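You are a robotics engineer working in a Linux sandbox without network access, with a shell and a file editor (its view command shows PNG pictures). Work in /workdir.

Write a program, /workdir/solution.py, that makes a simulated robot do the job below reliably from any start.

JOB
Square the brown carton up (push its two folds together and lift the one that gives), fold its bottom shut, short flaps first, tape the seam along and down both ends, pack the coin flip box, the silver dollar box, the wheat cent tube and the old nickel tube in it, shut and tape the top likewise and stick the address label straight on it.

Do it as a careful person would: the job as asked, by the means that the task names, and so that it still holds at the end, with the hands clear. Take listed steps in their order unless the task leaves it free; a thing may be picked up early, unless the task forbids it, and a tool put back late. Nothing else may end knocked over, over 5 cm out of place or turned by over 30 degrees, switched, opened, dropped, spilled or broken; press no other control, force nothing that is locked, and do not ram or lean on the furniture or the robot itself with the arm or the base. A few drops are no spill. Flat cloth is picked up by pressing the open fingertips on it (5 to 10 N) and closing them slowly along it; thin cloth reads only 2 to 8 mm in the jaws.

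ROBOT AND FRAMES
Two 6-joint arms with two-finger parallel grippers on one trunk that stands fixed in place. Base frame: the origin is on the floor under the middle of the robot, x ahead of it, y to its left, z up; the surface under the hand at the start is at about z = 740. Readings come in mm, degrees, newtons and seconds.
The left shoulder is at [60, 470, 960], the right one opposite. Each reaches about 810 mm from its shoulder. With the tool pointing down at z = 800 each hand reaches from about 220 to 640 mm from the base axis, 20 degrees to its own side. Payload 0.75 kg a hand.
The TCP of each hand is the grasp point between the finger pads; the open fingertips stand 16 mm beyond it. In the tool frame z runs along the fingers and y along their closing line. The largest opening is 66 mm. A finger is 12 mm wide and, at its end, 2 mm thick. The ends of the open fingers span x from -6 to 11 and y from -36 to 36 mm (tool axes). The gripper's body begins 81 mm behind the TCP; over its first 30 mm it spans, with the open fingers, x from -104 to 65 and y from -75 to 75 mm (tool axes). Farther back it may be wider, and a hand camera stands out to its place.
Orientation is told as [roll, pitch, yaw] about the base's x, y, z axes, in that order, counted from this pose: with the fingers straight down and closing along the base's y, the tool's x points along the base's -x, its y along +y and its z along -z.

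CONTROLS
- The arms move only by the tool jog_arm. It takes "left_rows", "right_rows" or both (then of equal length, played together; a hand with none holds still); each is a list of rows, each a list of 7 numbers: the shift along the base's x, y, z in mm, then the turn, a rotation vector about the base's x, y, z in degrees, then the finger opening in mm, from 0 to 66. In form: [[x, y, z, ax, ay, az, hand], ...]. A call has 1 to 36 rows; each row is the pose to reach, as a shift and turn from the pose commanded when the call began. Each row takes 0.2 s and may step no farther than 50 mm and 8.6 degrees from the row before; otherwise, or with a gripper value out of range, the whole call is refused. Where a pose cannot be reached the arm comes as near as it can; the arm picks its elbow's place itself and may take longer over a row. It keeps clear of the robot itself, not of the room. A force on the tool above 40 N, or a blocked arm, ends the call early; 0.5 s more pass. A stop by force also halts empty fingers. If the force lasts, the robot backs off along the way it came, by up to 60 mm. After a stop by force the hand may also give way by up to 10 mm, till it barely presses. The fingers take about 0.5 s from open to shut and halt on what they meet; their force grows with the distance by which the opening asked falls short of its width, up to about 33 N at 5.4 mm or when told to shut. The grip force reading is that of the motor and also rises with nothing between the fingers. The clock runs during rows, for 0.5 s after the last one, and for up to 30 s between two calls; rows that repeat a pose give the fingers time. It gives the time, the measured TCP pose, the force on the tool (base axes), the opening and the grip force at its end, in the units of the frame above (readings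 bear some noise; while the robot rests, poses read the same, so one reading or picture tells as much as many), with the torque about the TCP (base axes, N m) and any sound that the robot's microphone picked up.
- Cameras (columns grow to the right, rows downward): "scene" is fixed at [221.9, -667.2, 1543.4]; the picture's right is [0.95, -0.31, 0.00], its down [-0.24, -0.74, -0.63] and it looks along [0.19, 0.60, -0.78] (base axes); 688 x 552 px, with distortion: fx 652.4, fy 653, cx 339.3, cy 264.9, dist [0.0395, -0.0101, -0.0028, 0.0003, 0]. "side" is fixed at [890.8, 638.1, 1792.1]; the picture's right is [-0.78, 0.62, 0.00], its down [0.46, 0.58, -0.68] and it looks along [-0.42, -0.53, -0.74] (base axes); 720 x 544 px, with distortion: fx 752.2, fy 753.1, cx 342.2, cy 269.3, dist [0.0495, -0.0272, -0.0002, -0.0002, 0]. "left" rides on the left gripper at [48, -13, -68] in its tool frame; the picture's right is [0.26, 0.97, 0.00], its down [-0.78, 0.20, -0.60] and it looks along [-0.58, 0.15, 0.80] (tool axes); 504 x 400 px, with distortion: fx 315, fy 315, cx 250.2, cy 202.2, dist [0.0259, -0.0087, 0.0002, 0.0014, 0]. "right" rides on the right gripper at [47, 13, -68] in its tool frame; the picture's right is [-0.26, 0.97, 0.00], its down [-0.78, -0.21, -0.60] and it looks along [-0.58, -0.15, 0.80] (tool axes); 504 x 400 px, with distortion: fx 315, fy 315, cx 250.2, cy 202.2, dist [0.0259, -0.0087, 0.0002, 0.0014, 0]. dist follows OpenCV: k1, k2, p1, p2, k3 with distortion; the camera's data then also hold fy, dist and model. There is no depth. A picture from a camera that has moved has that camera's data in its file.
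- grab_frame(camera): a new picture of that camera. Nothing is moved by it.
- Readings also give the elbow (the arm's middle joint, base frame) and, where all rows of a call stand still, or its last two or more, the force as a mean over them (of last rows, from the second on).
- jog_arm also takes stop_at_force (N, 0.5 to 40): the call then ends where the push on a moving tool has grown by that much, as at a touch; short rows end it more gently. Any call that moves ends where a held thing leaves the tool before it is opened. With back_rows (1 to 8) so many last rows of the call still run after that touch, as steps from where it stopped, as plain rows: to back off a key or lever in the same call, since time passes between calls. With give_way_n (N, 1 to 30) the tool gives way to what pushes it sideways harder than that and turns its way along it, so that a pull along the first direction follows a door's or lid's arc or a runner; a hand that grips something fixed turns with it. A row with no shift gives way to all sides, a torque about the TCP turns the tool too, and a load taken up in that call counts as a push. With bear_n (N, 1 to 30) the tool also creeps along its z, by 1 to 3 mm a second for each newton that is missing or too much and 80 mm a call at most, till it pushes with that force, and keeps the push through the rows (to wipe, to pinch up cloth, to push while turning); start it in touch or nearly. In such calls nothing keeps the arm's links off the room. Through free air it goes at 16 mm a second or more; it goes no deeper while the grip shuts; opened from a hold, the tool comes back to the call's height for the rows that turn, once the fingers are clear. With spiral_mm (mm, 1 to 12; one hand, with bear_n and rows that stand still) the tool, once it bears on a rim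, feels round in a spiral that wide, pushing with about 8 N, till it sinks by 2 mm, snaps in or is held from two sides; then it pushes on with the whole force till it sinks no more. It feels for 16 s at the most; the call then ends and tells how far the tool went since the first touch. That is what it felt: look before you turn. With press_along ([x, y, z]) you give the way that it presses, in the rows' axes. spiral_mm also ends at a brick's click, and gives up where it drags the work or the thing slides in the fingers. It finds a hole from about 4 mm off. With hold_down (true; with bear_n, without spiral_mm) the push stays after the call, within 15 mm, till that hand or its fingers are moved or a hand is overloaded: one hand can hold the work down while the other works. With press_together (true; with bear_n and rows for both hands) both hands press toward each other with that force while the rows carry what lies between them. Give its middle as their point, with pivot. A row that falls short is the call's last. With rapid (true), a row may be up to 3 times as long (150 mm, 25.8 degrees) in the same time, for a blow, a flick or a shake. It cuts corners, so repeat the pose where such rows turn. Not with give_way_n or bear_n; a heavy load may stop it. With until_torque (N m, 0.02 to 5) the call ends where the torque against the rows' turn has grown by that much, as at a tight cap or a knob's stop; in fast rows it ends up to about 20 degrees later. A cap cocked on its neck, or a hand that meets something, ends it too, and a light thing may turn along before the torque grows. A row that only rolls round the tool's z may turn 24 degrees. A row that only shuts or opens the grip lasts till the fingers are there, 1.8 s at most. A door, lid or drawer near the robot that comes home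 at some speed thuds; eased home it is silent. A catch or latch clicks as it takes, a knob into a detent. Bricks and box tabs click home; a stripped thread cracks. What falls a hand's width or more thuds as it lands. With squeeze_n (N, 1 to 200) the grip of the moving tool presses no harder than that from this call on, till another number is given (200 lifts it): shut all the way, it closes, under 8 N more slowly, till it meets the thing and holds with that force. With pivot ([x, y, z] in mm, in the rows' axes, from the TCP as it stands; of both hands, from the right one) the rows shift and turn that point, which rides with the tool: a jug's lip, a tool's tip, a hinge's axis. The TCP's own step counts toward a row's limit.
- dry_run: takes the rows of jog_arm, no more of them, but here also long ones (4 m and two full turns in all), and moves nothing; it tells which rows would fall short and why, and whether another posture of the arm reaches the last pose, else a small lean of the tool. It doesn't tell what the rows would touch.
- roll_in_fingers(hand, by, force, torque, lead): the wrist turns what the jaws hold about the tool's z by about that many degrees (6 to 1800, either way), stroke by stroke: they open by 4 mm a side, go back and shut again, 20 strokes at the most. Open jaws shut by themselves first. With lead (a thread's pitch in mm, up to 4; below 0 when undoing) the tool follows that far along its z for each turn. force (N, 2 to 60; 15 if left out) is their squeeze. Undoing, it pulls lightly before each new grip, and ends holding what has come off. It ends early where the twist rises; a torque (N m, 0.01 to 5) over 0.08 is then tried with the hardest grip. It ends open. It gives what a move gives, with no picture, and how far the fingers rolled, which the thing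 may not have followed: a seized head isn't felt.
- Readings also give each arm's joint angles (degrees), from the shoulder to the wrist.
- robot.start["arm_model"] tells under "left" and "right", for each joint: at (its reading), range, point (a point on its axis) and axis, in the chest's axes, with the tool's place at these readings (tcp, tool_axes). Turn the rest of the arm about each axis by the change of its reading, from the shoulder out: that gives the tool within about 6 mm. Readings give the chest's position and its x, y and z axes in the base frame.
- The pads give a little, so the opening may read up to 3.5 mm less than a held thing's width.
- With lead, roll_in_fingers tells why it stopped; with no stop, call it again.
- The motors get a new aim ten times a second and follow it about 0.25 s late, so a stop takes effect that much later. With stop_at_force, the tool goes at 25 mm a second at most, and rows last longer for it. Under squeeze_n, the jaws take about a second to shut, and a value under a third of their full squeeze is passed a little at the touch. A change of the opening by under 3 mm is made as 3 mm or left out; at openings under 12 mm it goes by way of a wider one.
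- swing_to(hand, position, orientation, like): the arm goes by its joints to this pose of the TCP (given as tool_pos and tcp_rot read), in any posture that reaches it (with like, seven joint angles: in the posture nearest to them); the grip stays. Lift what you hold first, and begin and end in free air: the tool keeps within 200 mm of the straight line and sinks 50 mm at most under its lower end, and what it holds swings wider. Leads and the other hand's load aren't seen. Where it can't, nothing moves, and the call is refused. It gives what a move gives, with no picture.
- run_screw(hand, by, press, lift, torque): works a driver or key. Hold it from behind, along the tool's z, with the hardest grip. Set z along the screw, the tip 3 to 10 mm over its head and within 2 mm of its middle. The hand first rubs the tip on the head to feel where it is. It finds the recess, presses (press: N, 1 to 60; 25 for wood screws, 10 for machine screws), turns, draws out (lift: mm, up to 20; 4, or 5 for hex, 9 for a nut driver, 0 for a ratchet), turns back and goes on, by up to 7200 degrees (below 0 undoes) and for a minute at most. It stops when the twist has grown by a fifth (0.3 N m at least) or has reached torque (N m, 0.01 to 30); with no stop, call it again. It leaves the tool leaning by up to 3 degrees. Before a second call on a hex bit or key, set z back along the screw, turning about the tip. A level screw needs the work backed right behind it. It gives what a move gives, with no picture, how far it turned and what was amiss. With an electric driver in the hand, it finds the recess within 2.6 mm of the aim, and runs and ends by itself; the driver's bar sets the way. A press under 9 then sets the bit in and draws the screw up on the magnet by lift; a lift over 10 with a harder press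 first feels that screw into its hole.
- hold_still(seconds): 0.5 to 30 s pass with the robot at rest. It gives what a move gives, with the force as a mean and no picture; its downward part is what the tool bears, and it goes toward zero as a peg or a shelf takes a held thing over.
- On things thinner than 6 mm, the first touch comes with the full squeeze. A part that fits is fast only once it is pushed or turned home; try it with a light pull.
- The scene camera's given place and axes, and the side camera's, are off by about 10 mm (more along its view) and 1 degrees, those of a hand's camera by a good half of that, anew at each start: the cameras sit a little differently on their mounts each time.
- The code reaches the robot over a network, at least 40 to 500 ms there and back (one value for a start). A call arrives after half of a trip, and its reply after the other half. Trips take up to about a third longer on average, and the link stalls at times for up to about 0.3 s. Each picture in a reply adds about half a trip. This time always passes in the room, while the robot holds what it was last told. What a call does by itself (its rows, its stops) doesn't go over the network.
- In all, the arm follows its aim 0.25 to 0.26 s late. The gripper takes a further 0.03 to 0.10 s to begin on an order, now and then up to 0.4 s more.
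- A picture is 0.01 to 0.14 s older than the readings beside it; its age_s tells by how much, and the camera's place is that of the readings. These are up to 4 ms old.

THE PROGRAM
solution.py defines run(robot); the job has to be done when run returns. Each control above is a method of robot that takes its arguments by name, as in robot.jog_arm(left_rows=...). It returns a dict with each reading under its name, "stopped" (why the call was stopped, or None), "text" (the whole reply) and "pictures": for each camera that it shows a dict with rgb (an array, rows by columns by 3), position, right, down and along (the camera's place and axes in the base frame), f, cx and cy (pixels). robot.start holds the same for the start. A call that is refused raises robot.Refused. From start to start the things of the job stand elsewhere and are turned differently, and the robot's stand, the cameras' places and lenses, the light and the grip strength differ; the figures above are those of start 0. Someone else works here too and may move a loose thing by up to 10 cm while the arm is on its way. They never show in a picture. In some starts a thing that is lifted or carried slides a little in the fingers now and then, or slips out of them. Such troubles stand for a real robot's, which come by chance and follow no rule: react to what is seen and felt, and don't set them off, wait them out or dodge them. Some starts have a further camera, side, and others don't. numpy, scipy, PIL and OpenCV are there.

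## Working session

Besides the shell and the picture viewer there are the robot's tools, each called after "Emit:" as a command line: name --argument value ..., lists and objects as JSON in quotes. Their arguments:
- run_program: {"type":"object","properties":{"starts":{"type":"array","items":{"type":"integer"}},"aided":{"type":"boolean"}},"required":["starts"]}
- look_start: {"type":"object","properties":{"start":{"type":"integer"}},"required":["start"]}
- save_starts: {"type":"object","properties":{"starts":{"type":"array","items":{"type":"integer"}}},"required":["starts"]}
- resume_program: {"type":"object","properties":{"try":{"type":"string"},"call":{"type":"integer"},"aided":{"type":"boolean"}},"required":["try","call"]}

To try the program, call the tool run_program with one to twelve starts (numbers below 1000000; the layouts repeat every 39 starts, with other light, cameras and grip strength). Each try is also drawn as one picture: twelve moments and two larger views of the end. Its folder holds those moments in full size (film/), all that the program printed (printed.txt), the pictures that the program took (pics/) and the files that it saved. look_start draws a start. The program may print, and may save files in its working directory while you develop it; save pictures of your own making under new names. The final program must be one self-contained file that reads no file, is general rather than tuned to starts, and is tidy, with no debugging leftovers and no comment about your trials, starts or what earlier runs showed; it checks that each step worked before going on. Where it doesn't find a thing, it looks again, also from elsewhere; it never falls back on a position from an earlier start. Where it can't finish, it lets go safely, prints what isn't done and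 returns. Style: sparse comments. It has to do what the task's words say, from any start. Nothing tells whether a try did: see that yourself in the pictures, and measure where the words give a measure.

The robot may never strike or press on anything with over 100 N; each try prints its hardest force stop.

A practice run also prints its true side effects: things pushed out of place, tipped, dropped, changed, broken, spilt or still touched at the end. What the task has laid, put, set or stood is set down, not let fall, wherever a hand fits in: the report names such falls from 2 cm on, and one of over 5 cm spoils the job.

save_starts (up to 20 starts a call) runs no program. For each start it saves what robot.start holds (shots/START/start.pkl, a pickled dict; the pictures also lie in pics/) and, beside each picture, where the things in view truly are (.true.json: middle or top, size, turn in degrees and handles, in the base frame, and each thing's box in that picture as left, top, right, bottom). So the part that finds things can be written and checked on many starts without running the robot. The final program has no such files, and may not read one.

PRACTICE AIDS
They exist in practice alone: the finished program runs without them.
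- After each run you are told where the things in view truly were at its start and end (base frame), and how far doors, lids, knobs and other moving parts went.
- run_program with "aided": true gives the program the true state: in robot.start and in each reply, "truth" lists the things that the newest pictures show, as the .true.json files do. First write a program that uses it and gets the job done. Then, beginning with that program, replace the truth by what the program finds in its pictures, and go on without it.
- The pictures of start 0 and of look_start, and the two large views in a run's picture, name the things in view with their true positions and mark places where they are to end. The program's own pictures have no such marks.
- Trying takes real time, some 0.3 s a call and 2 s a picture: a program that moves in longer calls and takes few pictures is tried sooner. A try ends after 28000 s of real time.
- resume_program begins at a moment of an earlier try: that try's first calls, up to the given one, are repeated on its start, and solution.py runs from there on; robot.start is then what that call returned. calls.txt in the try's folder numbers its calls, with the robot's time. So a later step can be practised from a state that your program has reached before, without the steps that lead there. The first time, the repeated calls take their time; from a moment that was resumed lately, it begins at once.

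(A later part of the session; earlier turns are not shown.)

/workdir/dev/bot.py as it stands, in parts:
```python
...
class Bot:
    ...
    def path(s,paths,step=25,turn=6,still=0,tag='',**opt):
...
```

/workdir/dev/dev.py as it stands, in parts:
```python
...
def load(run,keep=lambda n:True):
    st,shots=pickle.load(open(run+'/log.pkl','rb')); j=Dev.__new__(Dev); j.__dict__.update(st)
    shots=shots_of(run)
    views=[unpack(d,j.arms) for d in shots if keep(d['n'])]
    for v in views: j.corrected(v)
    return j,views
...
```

```bash
cd /workdir && sed -n 110,202p src/b_see.py; cat > /tmp/t2.py <<'E'
import sys,glob; sys.path.insert(0,'/workdir/dev')
import os; os.chdir('/tmp')
from dev import *
for r in sorted(glob.glob('/workdir/runs/1[01]*_start*')):
    if not os.path.exists(r+'/log.pkl'): continue
    try: st=pickle.load(open(r+'/log.pkl','rb'))[0]
    except Exception as e: continue
    f=st['fixes']; print(r[14:],st['fixed_cameras'],{k:np.round(v[6:],1).tolist() for k,v in f.items() if k in('scene','side')})
E
python3 /tmp/t2.py | tail -50
```

```text
    def root(key):
        while parent.setdefault(key, key) != key:
            key = parent[key]
        return key

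    for i, a in enumerate(views):
        for j, b in enumerate(views[:i]):
            alike = marks[i] @ marks[j].T
            best, rows = alike.argmax(1), np.arange(len(alike))
            second, first = np.sqrt(np.maximum(1 - np.partition(alike, -2, 1)[:, -2:], 0)).T
            ra = unit(np.c_[rays[i], np.ones(len(best))] @ a.axes.T)
            rb = unit(np.c_[rays[j][best], np.ones(len(best))] @ b.axes.T)
            skew = abs(np.cross(ra, rb) @ unit(a.eye - b.eye + 1e-6))
            good = np.flatnonzero((first < 0.78 * second) & (alike.argmax(0)[best] == rows) & (skew < 0.13))
            if len(good) >= 14:
                agree = cv2.findEssentialMat(rays[i][good], rays[j][best[good]], np.eye(3), cv2.RANSAC, 0.999, 0.004)[1]
                if agree is not None and agree.sum() >= 12:
                    for k in good[agree[:, 0] > 0]:
                        parent[root((i, k))] = root((j, best[k]))
    groups = {}
    for key in parent:
        groups.setdefault(root(key), []).append(key)
    tracks = [t for t in groups.values() if 3 <= len(t) == len({i for i, _ in t})]
    if len(tracks) < 80:
        raise Failed('too little is seen to calibrate the cameras')
    return [np.array(a) for a in zip(*[(i, n, rays[i][k]) for n, track in enumerate(tracks) for i, k in track])]


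def calibrate(views, tracks, tops=()):
    """Bundle adjustment for each camera's joint offsets and mount; tops are points of known height."""
    cam, point, ray = tracks
    names = sorted({v.name for v in views})
    slots = [slice(12 * names.index(v.name), 12 * names.index(v.name) + 12) for v in views]
    hand, fixed = (1, .25, .3, 2.2, 1.1, 1.6, 4, 4, 4, .6, .6, .6), (0,) * 6 + (12, 12, 12, 1, 1, 1)
    doubt = np.concatenate([hand if name in ('left', 'right') else fixed for name in names]) ** 2
    wobble = np.concatenate([vec(.6, .6, .6, .1, .1, .1) * (1 if v.arm else .1) for v in views]) ** 2
    focal = np.array([v.K[0, 0] for v in views])[cam]
    eyes, axes = np.array([v.eye for v in views]), np.array([v.axes for v in views])
    fix, count, n = np.zeros(len(doubt)), point.max() + 1, 6 * len(views)

    def summed(index, size, values):
        total = np.zeros((size,) + values.shape[1:])
        np.add.at(total, index, values)
        return total

    def apart(a, b):
        return np.r_[a[0] - b[0], turn_of(a[1] @ b[1].T)]

    d = unit(np.einsum('nij,nj->ni', axes[cam], np.c_[ray, np.ones(len(ray))]))
    off_ray = np.eye(3) - d[:, :, None] * d[:, None, :]
    points = np.linalg.solve(summed(point, count, off_ray) + 1e-7 * np.eye(3),
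                             summed(point, count, off_ray @ eyes[cam][..., None]))[..., 0]
    near = (abs(points - vec(550, -100, 830)) < vec(500, 800, 280)).all(1)
    for turn in range(32):
        if turn % 4 == 0:
            slope, at = np.zeros((n, len(fix))), fix
            model = [v.placed(fix[s]) for v, s in zip(views, slots)]
            for i, (v, s) in enumerate(zip(views, slots)):
                slope[6 * i:6 * i + 6, s] = np.transpose([apart(v.placed(fix[s] + e), model[i]) for e in np.eye(12) / 10]) * 10
            prior = np.linalg.inv(slope * doubt @ slope.T + np.diag(wobble))
        stray = np.concatenate([apart(pose, m) for pose, m in zip(zip(eyes, axes), model)]) + slope @ at
        fix = doubt * (slope.T @ prior @ stray)
        d = points[point] - eyes[cam]
        y = np.einsum('nji,nj->ni', axes[cam], d)
        depth = np.maximum(y[:, 2:], 30)
        error = (y[:, :2] / depth - ray) * focal[:, None]
        weight = (4 * near[point] / (1 + (norm(error) / max(0.7, 30 * 0.7 ** turn)) ** 2))[:, None, None]
        by_point = (np.swapaxes(axes[cam], 1, 2)[:, :2] - (y[:, :2] / depth)[..., None] * axes[cam][:, None, :, 2])
        by_point *= (focal[:, None] / depth)[..., None]
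        by_cam = np.concatenate([-by_point, np.cross(by_point, d[:, None]) * DEG], 2)
        cam_t, point_t = np.swapaxes(weight * by_cam, 1, 2), np.swapaxes(weight * by_point, 1, 2)
        own_point = summed(point, count, point_t @ by_point) + 1e-4 * np.eye(3)
        pull = summed(point, count, point_t @ error[..., None])[..., 0]
        for top in tops if turn > 16 else ():
            on = (norm((points - top)[:, :2]) < 30) & (abs(points[:, 2] - top[2]) < 8)
            own_point[on, 2, 2] += 0.5
            pull[on, 2] += 0.5 * (points[on, 2] - top[2])
        loose = np.linalg.inv(own_point)
        mixed = np.zeros((len(views), 6, count, 3))
        mixed[cam, :, point] = cam_t @ by_point
        mixed = mixed.reshape(n, count, 3)
        passed = np.einsum('api,pij->apj', mixed, loose).reshape(n, -1)
        normal = prior - passed @ mixed.reshape(n, -1).T
        for i, own in enumerate(summed(cam, len(views), cam_t @ by_cam)):
            normal[6 * i:6 * i + 6, 6 * i:6 * i + 6] += own
        step = -np.linalg.solve(normal, summed(cam, len(views), cam_t @ error[..., None]).ravel()
                                + prior @ stray - passed @ pull.ravel())
        points -= np.clip(np.einsum('pij,pj->pi', loose, pull + np.tensordot(step, mixed, 1)), -30, 30)
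        eyes, axes = eyes + step.reshape(-1, 6)[:, :3], turned(step.reshape(-1, 6)[:, 3:]) @ axes
    good = (norm(error) < 1.5) & near[point]
    support = {name: sum(good[cam == i].sum() for i, v in enumerate(views) if v.name == name) for name in names}
    return {name: fix[12 * i:12 * i + 12] for i, name in enumerate(names) if support[name] >= 25}
100_start77 ['scene', 'side'] {'scene': [12.6, 5.5, -3.4, 0.4, -0.0, 0.9], 'side': [6.6, 3.2, 4.0, -0.2, -0.3, 0.5]}
100_start87 ['scene', 'side'] {'scene': [-2.2, -3.4, -1.9, -0.4, 0.4, 0.2], 'side': [-0.4, 3.3, -2.0, -0.4, 0.3, -0.1]}
101_start77 ['scene', 'side'] {'scene': [12.6, 5.5, -3.4, 0.4, -0.0, 0.9], 'side': [6.6, 3.2, 4.0, -0.2, -0.3, 0.5]}
102_start56 ['scene', 'side'] {'scene': [4.0, 12.0, -7.6, -0.4, 0.2, 0.7], 'side': [2.6, -1.0, 3.2, 0.1, 0.4, -0.2]}
103_start56 ['scene', 'side'] {'scene': [4.0, 12.0, -7.6, -0.4, 0.2, 0.7], 'side': [2.6, -1.0, 3.2, 0.1, 0.4, -0.2]}
104_start74 ['scene', 'side'] {'scene': [-18.2, -10.6, -9.8, -0.3, -0.1, 0.1], 'side': [4.3, -5.2, -1.4, 0.0, 0.4, 0.9]}
105_start74 ['scene', 'side'] {'scene': [-18.2, -10.6, -9.8, -0.3, -0.1, 0.1], 'side': [4.3, -5.2, -1.4, 0.0, 0.4, 0.9]}
106_start100 ['scene', 'side'] {'scene': [0.5, -1.9, 1.2, 0.3, -0.2, 0.6], 'side': [1.7, -6.4, -4.7, 0.6, 0.6, 0.7]}
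106_start123 ['scene', 'side'] {'scene': [4.5, -7.7, -2.6, 0.5, -0.2, 0.7], 'side': [-13.0, 8.0, 12.3, 0.1, -0.7, 1.0]}
106_start128 ['scene', 'side'] {'scene': [5.8, 1.1, -0.1, 0.0, 0.7, -0.5], 'side': [-1.6, -1.9, -5.1, 1.0, -0.4, -0.3]}
106_start132 ['scene', 'side'] {'scene': [8.5, 0.7, -12.8, 1.0, -0.4, 0.3], 'side': [-4.5, -4.7, -3.4, 0.8, -0.2, 0.9]}
106_start133 ['scene', 'side'] {'scene': [-4.0, 2.7, 4.7, 0.1, 0.5, -0.1], 'side': [4.5, 11.2, -6.3, -0.1, -1.0, 0.5]}
106_start136 ['scene', 'side'] {'scene': [-2.8, -4.6, -3.6, -0.2, 0.1, -0.5], 'side': [8.1, 8.5, 9.5, 0.0, -0.1, 0.3]}
106_start137 ['scene', 'side'] {'scene': [9.5, -0.4, 7.0, 0.3, 0.1, -0.5], 'side': [7.6, 8.6, -0.4, -1.1, 0.6, 0.3]}
106_start74 ['scene', 'side'] {'scene': [-18.6, -12.0, -10.2, -0.2, -0.1, 0.0], 'side': [4.0, -5.5, -3.2, 0.1, 0.3, 0.9]}
106_start77 ['scene', 'side'] {'scene': [12.3, 7.0, -2.1, 0.3, -0.0, 0.8], 'side': [8.2, 6.9, 1.4, -0.5, -0.3, 0.4]}
107_start128 ['scene', 'side'] {'scene': [5.8, 1.1, -0.1, 0.0, 0.7, -0.5], 'side': [-1.6, -1.9, -5.1, 1.0, -0.4, -0.3]}
108_start128 ['scene', 'side'] {'scene': [5.8, 1.1, -0.1, 0.0, 0.7, -0.5], 'side': [-1.6, -1.9, -5.1, 1.0, -0.4, -0.3]}
110_start128 ['scene', 'side'] {'scene': [5.8, 1.1, -0.1, 0.0, 0.7, -0.5], 'side': [-1.6, -1.9, -5.1, 1.0, -0.4, -0.3]}
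111_start138 ['scene', 'side'] {'scene': [-12.7, -0.3, 3.1, -0.3, -0.9, -0.5], 'side': [0.1, -1.1, 5.1, -0.4, -0.4, -0.3]}
111_start140 ['scene', 'side'] {'scene': [-10.5, 5.5, 2.3, -0.0, 0.8, 0.8], 'side': [-21.7, 3.6, -6.3, -0.5, -0.2, 0.7]}
111_start141 ['scene', 'side'] {'scene': [1.1, 5.5, -1.2, -0.3, 0.3, -0.0], 'side': [6.0, 4.9, 1.5, -0.3, -0.2, -0.1]}
111_start142 ['scene', 'side'] {'scene': [16.7, -8.2, 13.9, 0.3, -0.5, -1.6], 'side': [4.0, 1.7, -9.1, 0.1, -0.5, -1.0]}
111_start143 ['scene', 'side'] {'scene': [-0.2, -11.6, 1.7, 0.3, -0.5, -0.9], 'side': [2.9, -11.2, -13.0, -0.5, 0.1, -0.3]}
111_start144 ['scene', 'side'] {'scene': [11.6, -12.9, 6.7, -0.4, -0.1, -1.6], 'side': [-3.5, -15.5, 3.7, 0.4, -0.3, -0.3]}
111_start145 ['scene', 'side'] {'scene': [13.4, 2.0, 8.3, 0.3, -0.4, 0.5], 'side': [-2.4, -0.5, 13.1, 0.4, -0.7, 0.3]}
111_start146 ['scene', 'side'] {'scene': [8.6, -1.0, -9.0, -0.0, -0.8, -0.8], 'side': [6.8, 1.0, -2.5, 0.1, -0.2, -0.1]}
111_start147 ['scene', 'side'] {'scene': [5.3, 13.7, -3.0, 0.2, 0.8, -0.6], 'side': [6.0, 4.1, -9.7, -0.2, -0.3, 0.7]}
112_start145 ['scene', 'side'] {'scene': [13.4, 2.0, 8.3, 0.3, -0.4, 0.5], 'side': [-2.4, -0.5, 13.1, 0.4, -0.7, 0.3]}
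113_start148 ['scene', 'side'] {'scene': [-0.0, 4.3, 8.3, 0.1, -0.1, 0.3], 'side': [0.0, 1.6, -6.7, 0.6, 0.4, -0.2]}
113_start149 ['scene', 'side'] {'scene': [-0.4, 20.6, -5.8, 0.2, 0.1, -0.3], 'side': [1.8, 2.3, 4.0, -0.3, 0.1, -0.7]}
113_start150 ['scene', 'side'] {'scene': [-6.5, -6.5, 7.6, 0.2, 0.0, 1.3], 'side': [-8.0, -4.4, -3.3, 1.4, 0.3, 0.1]}
113_start151 ['scene', 'side'] {'scene': [-5.8, 5.3, -8.2, 0.9, -0.3, 0.1], 'side': [4.5, -6.2, 1.2, -0.3, 0.4, 0.9]}
113_start152 ['scene', 'side'] {'scene': [-2.8, 7.5, -1.0, -0.2, -0.4, 0.8], 'side': [-20.0, -10.6, 0.9, 0.3, 0.5, 1.1]}
113_start153 ['scene', 'side'] {'scene': [-12.5, 12.0, -6.5, -0.3, 0.8, 0.5], 'side': [-9.5, 4.4, 1.2, -0.3, -0.2, -0.1]}
113_start154 ['scene', 'side'] {'scene': [0.5, 2.8, -0.6, -0.1, -1.0, -0.0], 'side': [0.3, -4.6, 3.5, -0.4, 0.3, -0.1]}
113_start157 ['scene', 'side'] {'scene': [2.6, 0.0, -7.7, -0.5, 0.4, -1.2], 'side': [5.5, -7.4, -1.9, 0.1, 0.9, -1.1]}
113_start161 ['scene', 'side'] {'scene': [-8.3, -7.2, 7.1, 0.3, -0.1, 0.2], 'side': [-0.4, 2.6, 4.6, 0.1, 0.5, 0.2]}
115_start157 ['scene', 'side'] {'scene': [2.6, 0.0, -7.7, -0.5, 0.4, -1.2], 'side': [5.5, -7.4, -1.9, 0.1, 0.9, -1.1]}
116_start152 ['scene', 'side'] {'scene': [-2.8, 7.5, -1.0, -0.2, -0.4, 0.8], 'side': [-20.0, -10.6, 0.9, 0.3, 0.5, 1.1]}
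117_start161 ['scene', 'side'] {'scene': [-8.3, -7.2, 7.1, 0.3, -0.1, 0.2], 'side': [-0.4, 2.6, 4.6, 0.1, 0.5, 0.2]}
118_start168 ['scene', 'side'] {'scene': [-1.0, -7.5, 1.2, -0.1, -0.9, -0.5], 'side': [1.2, -6.1, 8.7, -0.4, -0.3, -0.1]}
118_start176 ['scene', 'side'] {'scene': [-1.3, -3.6, 2.3, -0.4, -0.9, 0.3], 'side': [6.5, 5.1, -5.1, -0.5, 0.2, 0.9]}
118_start181 ['scene', 'side'] {'scene': [5.8, -3.6, 2.2, -0.1, 0.7, -0.6], 'side': [9.0, 4.7, 6.4, -0.1, -0.7, -1.1]}
118_start186 ['scene', 'side'] {'scene': [4.9, 2.3, 5.4, -0.8, 0.8, -0.5], 'side': [5.0, 5.0, 3.5, -0.4, 0.6, 0.0]}
118_start191 ['scene', 'side'] {'scene': [10.4, 6.7, -18.9, 0.3, 1.0, 0.8], 'side': [-10.0, -1.2, -4.2, 0.2, 0.3, -0.1]}
118_start196 ['scene', 'side'] {'scene': [8.1, 1.9, -3.2, 0.1, -1.0, -0.6], 'side': [-9.1, 0.9, 5.1, 0.3, -0.1, -1.2]}
118_start197 ['scene', 'side'] {'scene': [4.4, -6.4, -5.1, -0.1, 0.3, 0.7], 'side': [-1.3, -2.0, -1.2, 0.1, 0.4, -0.2]}
118_start200 ['scene', 'side'] {'scene': [-0.0, 0.0, -0.0, 0.0, 0.0, 0.0], 'side': [-3.0, 2.5, 2.3, 0.4, 0.1, -0.1]}
118_start204 ['scene', 'side'] {'scene': [-4.6, 0.1, 1.2, -0.1, 0.4, -0.0], 'side': [-6.4, -0.2, -0.6, -0.0, -0.1, -0.4]}
```

```bash
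cd /workdir && cat src/a_base.py
```

```text
"""Makes up the carton, packs it, tapes it shut and labels it. Units: mm, degrees, newtons."""
from collections import namedtuple
from contextlib import suppress

import cv2
import numpy as np
from scipy.spatial.transform import Rotation

TABLE = 740.0
DEG = np.pi / 180
X, Y, Z = np.eye(3)
NONE = np.zeros(3)


class Failed(Exception):
    """A step did not come off."""


class Slipped(Failed):
    """What a hand held has left it."""


# ---------------------------------------------------------------- geometry

def vec(*values):
    return np.array(values, float)


def norm(v):
    return np.linalg.norm(v, axis=-1)


def unit(v):
    return v / norm(v)[..., None]


def sin(a):
    return np.sin(a * DEG)


def cos(a):
    return np.cos(a * DEG)


def wrap(a, period=360):
    return (a + period / 2) % period - period / 2


def heading(azimuth):
    return vec(cos(azimuth), sin(azimuth), 0)


def azimuth_of(v):
    return np.arctan2(v[1], v[0]) / DEG


def level(p, z=0.0):
    return vec(p[0], p[1], z)


def about(axis, angle):
    """Rotation about the x (0), y (1) or z (2) axis; the angle may be an array."""
    i, j = (axis + 1) % 3, (axis + 2) % 3
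    R = np.zeros(np.shape(angle) + (3, 3))
    R[..., axis, axis] = 1
    R[..., i, i] = R[..., j, j] = cos(angle)
    R[..., j, i] = sin(angle)
    R[..., i, j] = -sin(angle)
    return R


def turned(v):
    return Rotation.from_rotvec(v, degrees=True).as_matrix()


def turn_of(R):
    return Rotation.from_matrix(R).as_rotvec(degrees=True)


def pointing(z, y):
    """Tool axes with the fingers along z, closing along y."""
    z = unit(z)
    y = unit(y - z * (z @ y))
    return np.stack([np.cross(y, z), y, z], 1)


def leaning(azimuth, tilt, spin=0):
    """Tool axes with the fingers tilted from straight down toward an azimuth."""
    return about(2, azimuth) @ about(1, 180 - tilt) @ about(2, spin)


Block = namedtuple('Block', 'centre axes half')


def block(foot, azimuth, size):
    """An upright cuboid, given by the middle of its underside."""
    return Block(foot + size[2] / 2 * Z, about(2, azimuth), vec(*size) / 2)


# ---------------------------------------------------------------- arms

DOWN = leaning(0, 0)
OPEN = 66.0
TIP = vec(-5, 0, 16)
RANGES = np.array([(-175, 175), (-104, 70), (20, 178), (-175, 175), (6, 126), (-175, 175)], float)
UPPER_ARM, FOREARM, HAND = vec(60, 0, 300), 300.0, 200.0
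SAG = vec(.13, .13, .1, .65, .42, 1.8)  # degrees for each N m of the arm's own weight
GIVE = vec(.76, .21, .21, .9, .43, 2)  # degrees for each N m that the tool is to exert
MOST_GIVE = 6.5  # degrees at the shoulder; much more counts as a blocked arm
STICTION = vec(.07, .14, .1, .12, .14, .18)
PARKED = {'left': vec(-8, -9, 89, -3, 85, 70), 'right': vec(-17, -27, 116, 13, 70, -110)}
FINGER_BALLS = 10
NOTHING = np.zeros((0, 4))

# A pose of the tool with its opening and the force (or force and torque) that it is to exert.
Way = namedtuple('Way', 'p R width push', defaults=(None, NONE))


def touch(point, R, width=0, push=NONE, tip=TIP):
    return Way(point - R @ tip, R, width, push)


def leading_tip(R):
    """The higher corner of the shut fingers' end, which goes ahead when they lean."""
    return vec(1 + 6 * np.sign(R[2, 0]), 0, 16)


def shifted(way, by, **changes):
    return way._replace(p=way.p + by, **changes)


def wrench(push):
    return np.r_[push, np.zeros(6 - len(push))]


def slack(q):
    """Degrees left to the nearest joint limit or singular posture."""
    if q is None:
        return -99.0
    return min((q - RANGES[:, 0]).min(), (RANGES[:, 1] - q).min())


class Arm:
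    def __init__(self, name, side, reply):
        self.name, self.side = name, side
        self.shoulder = vec(60, 470 * side, 960)
        self.mirror = vec(-side, 1, 1, -side, 1, -side)
        self.offset = np.zeros(6)  # true less read joint angles
        self.held, self.grasped = NOTHING, 0  # balls round what is carried, in tool axes, and its width
        self.width = OPEN
        self.idle = True  # free to make room for the other arm
        self.take(reply)
        self.rest_here()

    def take(self, reply):
        self.opening = reply[self.name + '_width']
        self.read_pose = (vec(*reply[self.name + '_tool_pos']),
                          Rotation.from_euler('xyz', reply[self.name + '_tcp_rot'], degrees=True).as_matrix() @ DOWN)
        q = np.delete(reply[self.name + '_joint angles'], 2) * self.mirror
        finer = self.solve(*self.read_pose)
        self.read = finer if finer is not None and abs(finer - q).max() < 0.4 else q

    def rest_here(self):
        self.sense, self.trim, self.push = np.zeros((3, 6))
        self.goal, self.sent = self.q, self.aim(self.q, self.sense, self.push)
        self.in_step = False  # whether the commanded pose is known exactly

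    @property
    def q(self):
        return self.read + self.offset

    @property
    def pose(self):
        return self.links(self.q)[:2]

    @property
    def way(self):
        return Way(*self.links(self.goal)[:2], self.width, self.push)

    @property
    def tip(self):
        p, R = self.pose
        return p + R @ leading_tip(R)

    def links(self, q):
        """Tool point, tool axes, elbow, wrist and joint axes for one or many postures."""
        R, axes = np.eye(3), []
        for joint, axis in enumerate((2, 1, 1, 2, 1, 2)):
            R = R @ about(axis, q[..., joint])
            axes.append(R[..., axis])
            if joint == 1:
                elbow = self.shoulder + R @ UPPER_ARM
        wrist = elbow + FOREARM * axes[3]
        return wrist + HAND * axes[5], R, elbow, wrist, np.array(axes)

    def solve(self, p, R):
        w = p - HAND * R[:, 2] - self.shoulder
        upper, crank = norm(UPPER_ARM), np.arctan2(UPPER_ARM[0], UPPER_ARM[2]) / DEG
        c = (w @ w - upper ** 2 - FOREARM ** 2) / (2 * upper * FOREARM)
        if abs(c) > 1:
            return None
        elbow = np.arccos(c) / DEG
        rise = (np.arctan2(norm(w[:2]), w[2]) - np.arctan2(FOREARM * sin(elbow), upper + FOREARM * c)) / DEG
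        M = (about(2, azimuth_of(w)) @ about(1, rise + elbow)).T @ R
        return vec(azimuth_of(w), rise - crank, elbow + crank, azimuth_of(M[:, 2]),
                   np.arccos(np.clip(M[2, 2], -1, 1)) / DEG, azimuth_of(vec(-M[2, 0], M[2, 1])))

    def weight(self, q):
        """Torques of the arm's own weight on its joints."""
        _, R, elbow, wrist, axes = self.links(q)
        pivots = np.array([self.shoulder] * 2 + [elbow] + [wrist] * 3)
        masses = ((1, .8, self.shoulder + .68 * (elbow - self.shoulder)), (2, .8, elbow + .35 * (wrist - elbow)),
                  (3, .12, elbow + .85 * (wrist - elbow)), (4, .3, wrist + 40 * R[:, 2]),
                  (5, .75, wrist + R @ vec(-12, 0, 100)))
        return sum((np.arange(6) <= joint) * (np.cross(at - pivots, -9.81e-3 * kg * Z) * axes).sum(1)
                   for joint, kg, at in masses)

    def aim(self, q, sense, push):
        """What to command so that the soft, sticky joints come to q while the tool exerts a push."""
        p, _, elbow, wrist, axes = self.links(q)
        exerted = (np.cross(axes, p - np.array([self.shoulder] * 2 + [elbow] + [wrist] * 3)) @ push[:3]
                   + axes @ push[3:]) / 1000
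        weight = self.weight(q)
        friction = STICTION + .07 * abs(weight) * vec(0, 1, 1, 0, 0, 0)
        given = GIVE * exerted / max(1, abs(GIVE * exerted)[0] / MOST_GIVE)
        return q + self.trim - self.offset - SAG * weight + given + sense * friction

    def balls(self, q, width, loaded=True):
        """Centres and radii of balls that cover the fingers, the hand, its load and the arm."""
        fingers = [(x, s * (width / 2 + y), z, r) for s in (-1, 1) for x, y, z, r in
                   ((1, 1, 10, 7), (2, 3, -5, 11), (1, 6, -25, 18), (-14, 10, -52, 18), (16, 10, -52, 18))]
        body = [(0, s * (width / 2 + 14), -74, 22) for s in (-1, 1)]
        body += [(x, y, -97, 21) for x in (-10, 10) for y in (-60, -30, 0, 30, 60)]
        body += [(-13, 0, -125, 32), (-86, -6, -125, 30), (-86, 6, -125, 30), (-55, 0, -132, 22),
                 (53, -13 * self.side, -92, 16), (0, 0, -160, 36), (0, 0, -200, 38)]
        local = np.vstack([fingers, body, self.held[:None if loaded else 0]])
        p, R, elbow, wrist, _ = self.links(q)
        along = vec(0, .2, .4, .6, .8)[:, None]
        centres = [p[..., None, :] + local[:, :3] @ np.swapaxes(R, -1, -2),
                   elbow[..., None, :] + along * (wrist - elbow)[..., None, :],
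                   self.shoulder + (along + .1) * (elbow - self.shoulder)[..., None, :]]
        return np.concatenate(centres, -2), np.r_[local[:, 3], 52, 46, 40, 36, 38, [44] * 5]


class Rig:
    """Both arms, and the blocks that they have to keep clear of."""

    def __init__(self, robot):
        self.robot = robot
        self.left, self.right = Arm('left', 1, robot.start), Arm('right', -1, robot.start)
        self.arms = (self.left, self.right)
        self.heard = ''
        self.chance = np.random.default_rng(0)
        self.things = {'table': [block(vec(600, 0, TABLE - 200), 0, (1200, 2400, 200))],
                       'room': [block(vec(-50, 0, 635), 0, (450, 1300, 200)),
                                block(vec(400, -1000, 600), 0, (1600, 360, 1200))]}

    def call(self, control, **arguments):
        try:
            reply = getattr(self.robot, control)(**arguments)
        except self.robot.Refused as refusal:
            raise Failed(f'{control} was refused: {refusal}')
        if 'left_tool_pos' in reply:
            for arm in self.arms:
                arm.take(reply)
        self.heard += reply.get('heard') or ''
        return reply

    def other(self, arm):
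        return self.right if arm is self.left else self.left

    def gaps(self, points, ignore=()):
        """Signed distance from each point to the nearest thing."""
        centre, axes, half = map(np.array, zip(*[b for name, blocks in self.things.items() if name not in ignore
                                                 for b in blocks]))
        local = (points @ np.hstack(axes)).reshape(points.shape[:-1] + (-1, 3)) - (centre[:, None] @ axes)[:, 0]
        d = abs(local) - half
        return (norm(np.maximum(d, 0)) + np.minimum(d.max(-1), 0)).min(-1)

    def room(self, arm, postures, width, ignore=(), fingers=True, alone=False):
        """Least distance from the arm to anything else, for each posture."""
        centres, radii = arm.balls(postures, width)
        free = (self.gaps(centres, ignore) - radii)[:, 0 if fingers else FINGER_BALLS:-5].min(1)
        return free if alone else np.minimum(free, self.apart(arm, postures) - 20)

    def apart(self, arm, postures):
        """Least distance to the other arm, for each posture."""
        other = self.other(arm)
        (centres, radii), (theirs, sizes) = arm.balls(postures, arm.width), other.balls(other.goal, other.width)
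        return (norm(centres[..., None, :] - theirs) - sizes - radii[:, None]).min((1, 2))

    def ease(self, arm, ways, ignore=('carton',), fingers=False, held=NOTHING):
        """How comfortably a run of poses can be taken: 1 with room to spare, under 0 not at all."""
        postures = [arm.solve(w.p, w.R) for w in ways]
        least = min(slack(q) for q in postures)
        if least < 0:
            return max(least / 20 - 0.5, -1)
        postures = np.array(postures)
        whirl = max((abs(a - b).max() - norm(turn_of(v.R @ w.R.T)) for a, b, v, w in zip(postures, postures[1:], ways, ways[1:])), default=0)
        if whirl > 100:
            return -1.0
        kept, arm.held = arm.held, held
        room = self.room(arm, postures, max(w.width or 0 for w in ways), ignore, fingers, alone=True).min()
        arm.held = kept
        return min(1, least / 10, (postures[:, 2].min() - 22) / 25, room / 20, (110 - whirl) / 40)

    def route(self, arm, target):
        """Postures to pass through on a free way to the target."""
        ends = np.array([arm.goal, target])
        at_ends = self.room(arm, ends, arm.width) - 2

        def spare(stops):
            legs = zip([arm.goal] + stops, stops + [target])
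            q = np.vstack([np.linspace(a, b, int(abs(a - b)[:3].max() / 2 + abs(a - b)[3:].max() / 6) + 2)
                           for a, b in legs])
            gone = np.r_[0, np.cumsum(norm(np.diff(arm.links(q)[0], axis=0)))]
            wanted = np.minimum(25, np.minimum(at_ends[0] + gone / 4, at_ends[1] + (gone[-1] - gone) / 4))
            return (self.room(arm, q, arm.width) - wanted).min()

        def raised(q, by):
            p, R = arm.links(q)[:2]
            return arm.solve(p + by * Z, R)

        tries = [[]] + [[raised(ends.mean(0), by)] for by in (60, 130)]
        tries += [[raised(arm.goal, a), raised(target, b)] for a in (50, 120) for b in (50, 120)]
        best, most = [], -np.inf
        for n in range(700):
            if n < len(tries):
                stops = tries[n]
            else:
                base = best if len(best) == 2 and n % 2 else np.linspace(*ends, 4)[1:3] - vec(0, 20, 0, 0, 0, 0)
                spread = vec(12, 12, 15, 30, 20, 40) * self.chance.uniform(0.2, 1.3)
                stops = [q + spread * self.chance.normal(size=6) for q in base]
            if all(slack(q) > 0 for q in stops):
                margin = spare(stops)
                if margin > most:
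                    best, most = stops, margin
                if margin >= 0:
                    break
        if most < -15:
            raise Failed(f'no free way for the {arm.name} arm')
        return best + [target]

    def travel(self, arm, way, rest=0):
        """Goes to a pose through free air."""
        target = way if isinstance(way, np.ndarray) else arm.solve(way.p, way.R)
        if slack(target) < 0:
            raise Failed(f'the {arm.name} arm cannot reach that far')
        if self.other(arm).idle and self.apart(arm, target[None]) < 100:
            self.park(self.other(arm))
        arm.trim = np.zeros(6)
        self.play({arm: self.joint_steps(arm, self.route(arm, target))}, rest)
        if not arm.in_step or norm(arm.pose[0] - arm.way.p) > 9 or abs(arm.q - arm.goal).max() > 20:
            self.swing(arm, arm.goal)

    def park(self, *arms):
        for arm in arms or self.arms:
            if abs(arm.goal - PARKED[arm.name]).max() > 1:
                self.travel(arm, PARKED[arm.name], rest=2)
            arm.idle = True

    def joint_steps(self, arm, stops):
        steps = []
        for a, b in zip([arm.goal] + stops, stops):
            p, R = arm.links(np.linspace(a, b, 21))[:2]
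            turn = norm(turn_of(R[1:] @ np.swapaxes(R[:-1], 1, 2))).max()
            n = int(max(abs(a - b).max() / 8, 20 * turn / 7, 20 * norm(np.diff(p, axis=0)).max() / 35)) + 1
            steps += [(q, arm.width, np.zeros(6)) for q in np.linspace(a, b, n + 1)[1:]]
        return steps

    def move(self, arm, *ways, **options):
        self.move_both({arm: ways}, **options)

    def move_both(self, runs, step=25, turn=6, rest=1, **options):
        """Goes in straight lines from pose to pose, the arms in step with each other."""
        steps = {arm: [] for arm in runs}
        at = {arm: arm.way for arm in runs}
        for ways in zip(*runs.values()):
            to = {arm: Way(w.p, w.R, at[arm].width if w.width is None else w.width, wrench(w.push))
                  for arm, w in zip(runs, ways)}
            n = int(max(max(norm(b.p - a.p) / step, norm(turn_of(b.R @ a.R.T)) / turn, norm((b.push - a.push)[:3]) / 3)
                        for a, b in zip(at.values(), to.values())) + 0.999) or 1
            for arm in runs:
                a, b = at[arm], to[arm]
                for k in np.arange(1, n + 1) / n:
                    q = arm.solve(a.p + k * (b.p - a.p), turned(k * turn_of(b.R @ a.R.T)) @ a.R)
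                    if slack(q) < -3 or abs(q - (steps[arm][-1][0] if steps[arm] else arm.goal)).max() > 90:
                        raise Failed(f'the {arm.name} arm cannot follow that line')
                    steps[arm].append((q, b.width, a.push + k * (b.push - a.push)))
            at = to
        self.play(steps, rest, **options)

    def grip(self, arm, width, **options):
        self.move(arm, arm.way._replace(width=width), rest=2, **options)
        return arm.opening

    def play(self, steps, rest=0, **options):
        """Sends rows of (posture, opening, push), split so that none is too long."""
        count = max(map(len, steps.values())) + rest
        last = {arm: (arm.goal, arm.sense, arm.sent) for arm in steps}
        rows = []
        for i in range(count):
            row, parts = {}, 1
            for arm, run in steps.items():
                q, width, push = run[min(i, len(run) - 1)]
                sense = np.clip(last[arm][1] + (q - last[arm][0]) / 0.15, -1, 1)
                row[arm] = (q, sense, arm.aim(q, sense, push), width, push)
                p, R = arm.links(np.array([last[arm][2], row[arm][2]]))[:2]
                longest = max(norm(p[1] - p[0]) / 45, norm(turn_of(R[1] @ R[0].T)) / 8, abs(q - last[arm][0]).max() / 12)
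                parts = max(parts, int(longest) + 1)
            for k in np.arange(1, parts + 1) / parts:
                rows.append({arm: (*r[:2], last[arm][2] + k * (r[2] - last[arm][2]), *r[3:]) for arm, r in row.items()})
            last = row
        for first in range(0, len(rows), 36):
            batch = rows[first:first + 36]
            arguments = {}
            for arm in steps:
                p, R = arm.links(np.array([arm.sent] + [row[arm][2] for row in batch]))[:2]
                widths = [row[arm][3] for row in batch]
                arguments[arm.name + '_rows'] = np.c_[p[1:] - p[0], turn_of(R[1:] @ R[0].T), widths].tolist()
            resting = {arm: arm.read for arm in self.arms if arm not in steps}
            reply = self.call('jog_arm', **arguments, **options)
            for arm in steps:
                arm.goal, arm.sense, arm.sent, arm.width, arm.push = batch[-1][arm]
                arm.idle = False
            try:
                self.check(reply, list(steps))
            finally:
                for arm in resting if reply['stopped'] else ():
                    self.press_on(arm, resting[arm])

    def press_on(self, arm, read):
        """A stop of one arm also sets the other one's command back to where that stood."""
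        arm.sent, arm.in_step = read, False
        if arm.push.any():
            self.play({arm: [(arm.goal, arm.width, arm.push)]}, rest=1)

    def check(self, reply, arms):
        """Raises if a move was stopped or fell short, or if a hand has lost its load."""
        stopped = reply['stopped'] or ''
        for arm in arms if 'out of reach' in reply['text'] else ():
            arm.in_step = False
        short = 'out of reach' in reply['text'] and any(norm(arm.pose[0] - arm.way.p) > 15 for arm in arms)
        emptied = [arm for arm in arms if len(arm.held) and (arm.opening < arm.grasped / 2 - 2
                                                              or 'left the tool' in stopped and arm.name in stopped)]
        for arm in arms if stopped or short else ():
            arm.rest_here()
            if arm.opening > arm.width + 5 and not len(arm.held):
                arm.width = arm.opening
        for arm in emptied:
            arm.held = NOTHING
        if emptied:
            raise Slipped('the load has slipped out of the fingers')
        if stopped or short:
            raise Failed(stopped or 'the arm fell short of its way')

    def swing(self, arm, q):
        """A short move by the joints, after which the commanded pose is known exactly."""
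        sense, push = np.sign(q - arm.goal), np.zeros(6)
        sent = arm.aim(q, sense, push)
        p, R = arm.links(sent)[:2]
        self.call('swing_to', hand=arm.name, position=p.tolist(), like=np.insert(sent * arm.mirror, 2, 0).tolist(),
                  orientation=Rotation.from_matrix(R @ DOWN).as_euler('xyz', degrees=True).tolist())
        arm.goal, arm.sense, arm.sent, arm.push, arm.in_step = q, sense, sent, push, True

    def settle(self, arm):
        """Takes out what is left between the wanted and the measured pose."""
        for _ in range(3):
            p, R = arm.pose
            if norm(p - arm.way.p) < 2.5 and norm(turn_of(R @ arm.way.R.T)) < 1.5:
                return
            short = arm.goal - arm.q
            arm.trim = np.clip(arm.trim + 0.7 * short, -2, 2)
            arm.sense = np.clip(arm.sense + short / 0.3, -1, 1)
            self.play({arm: [(arm.goal, arm.width, arm.push)]}, rest=1)
```

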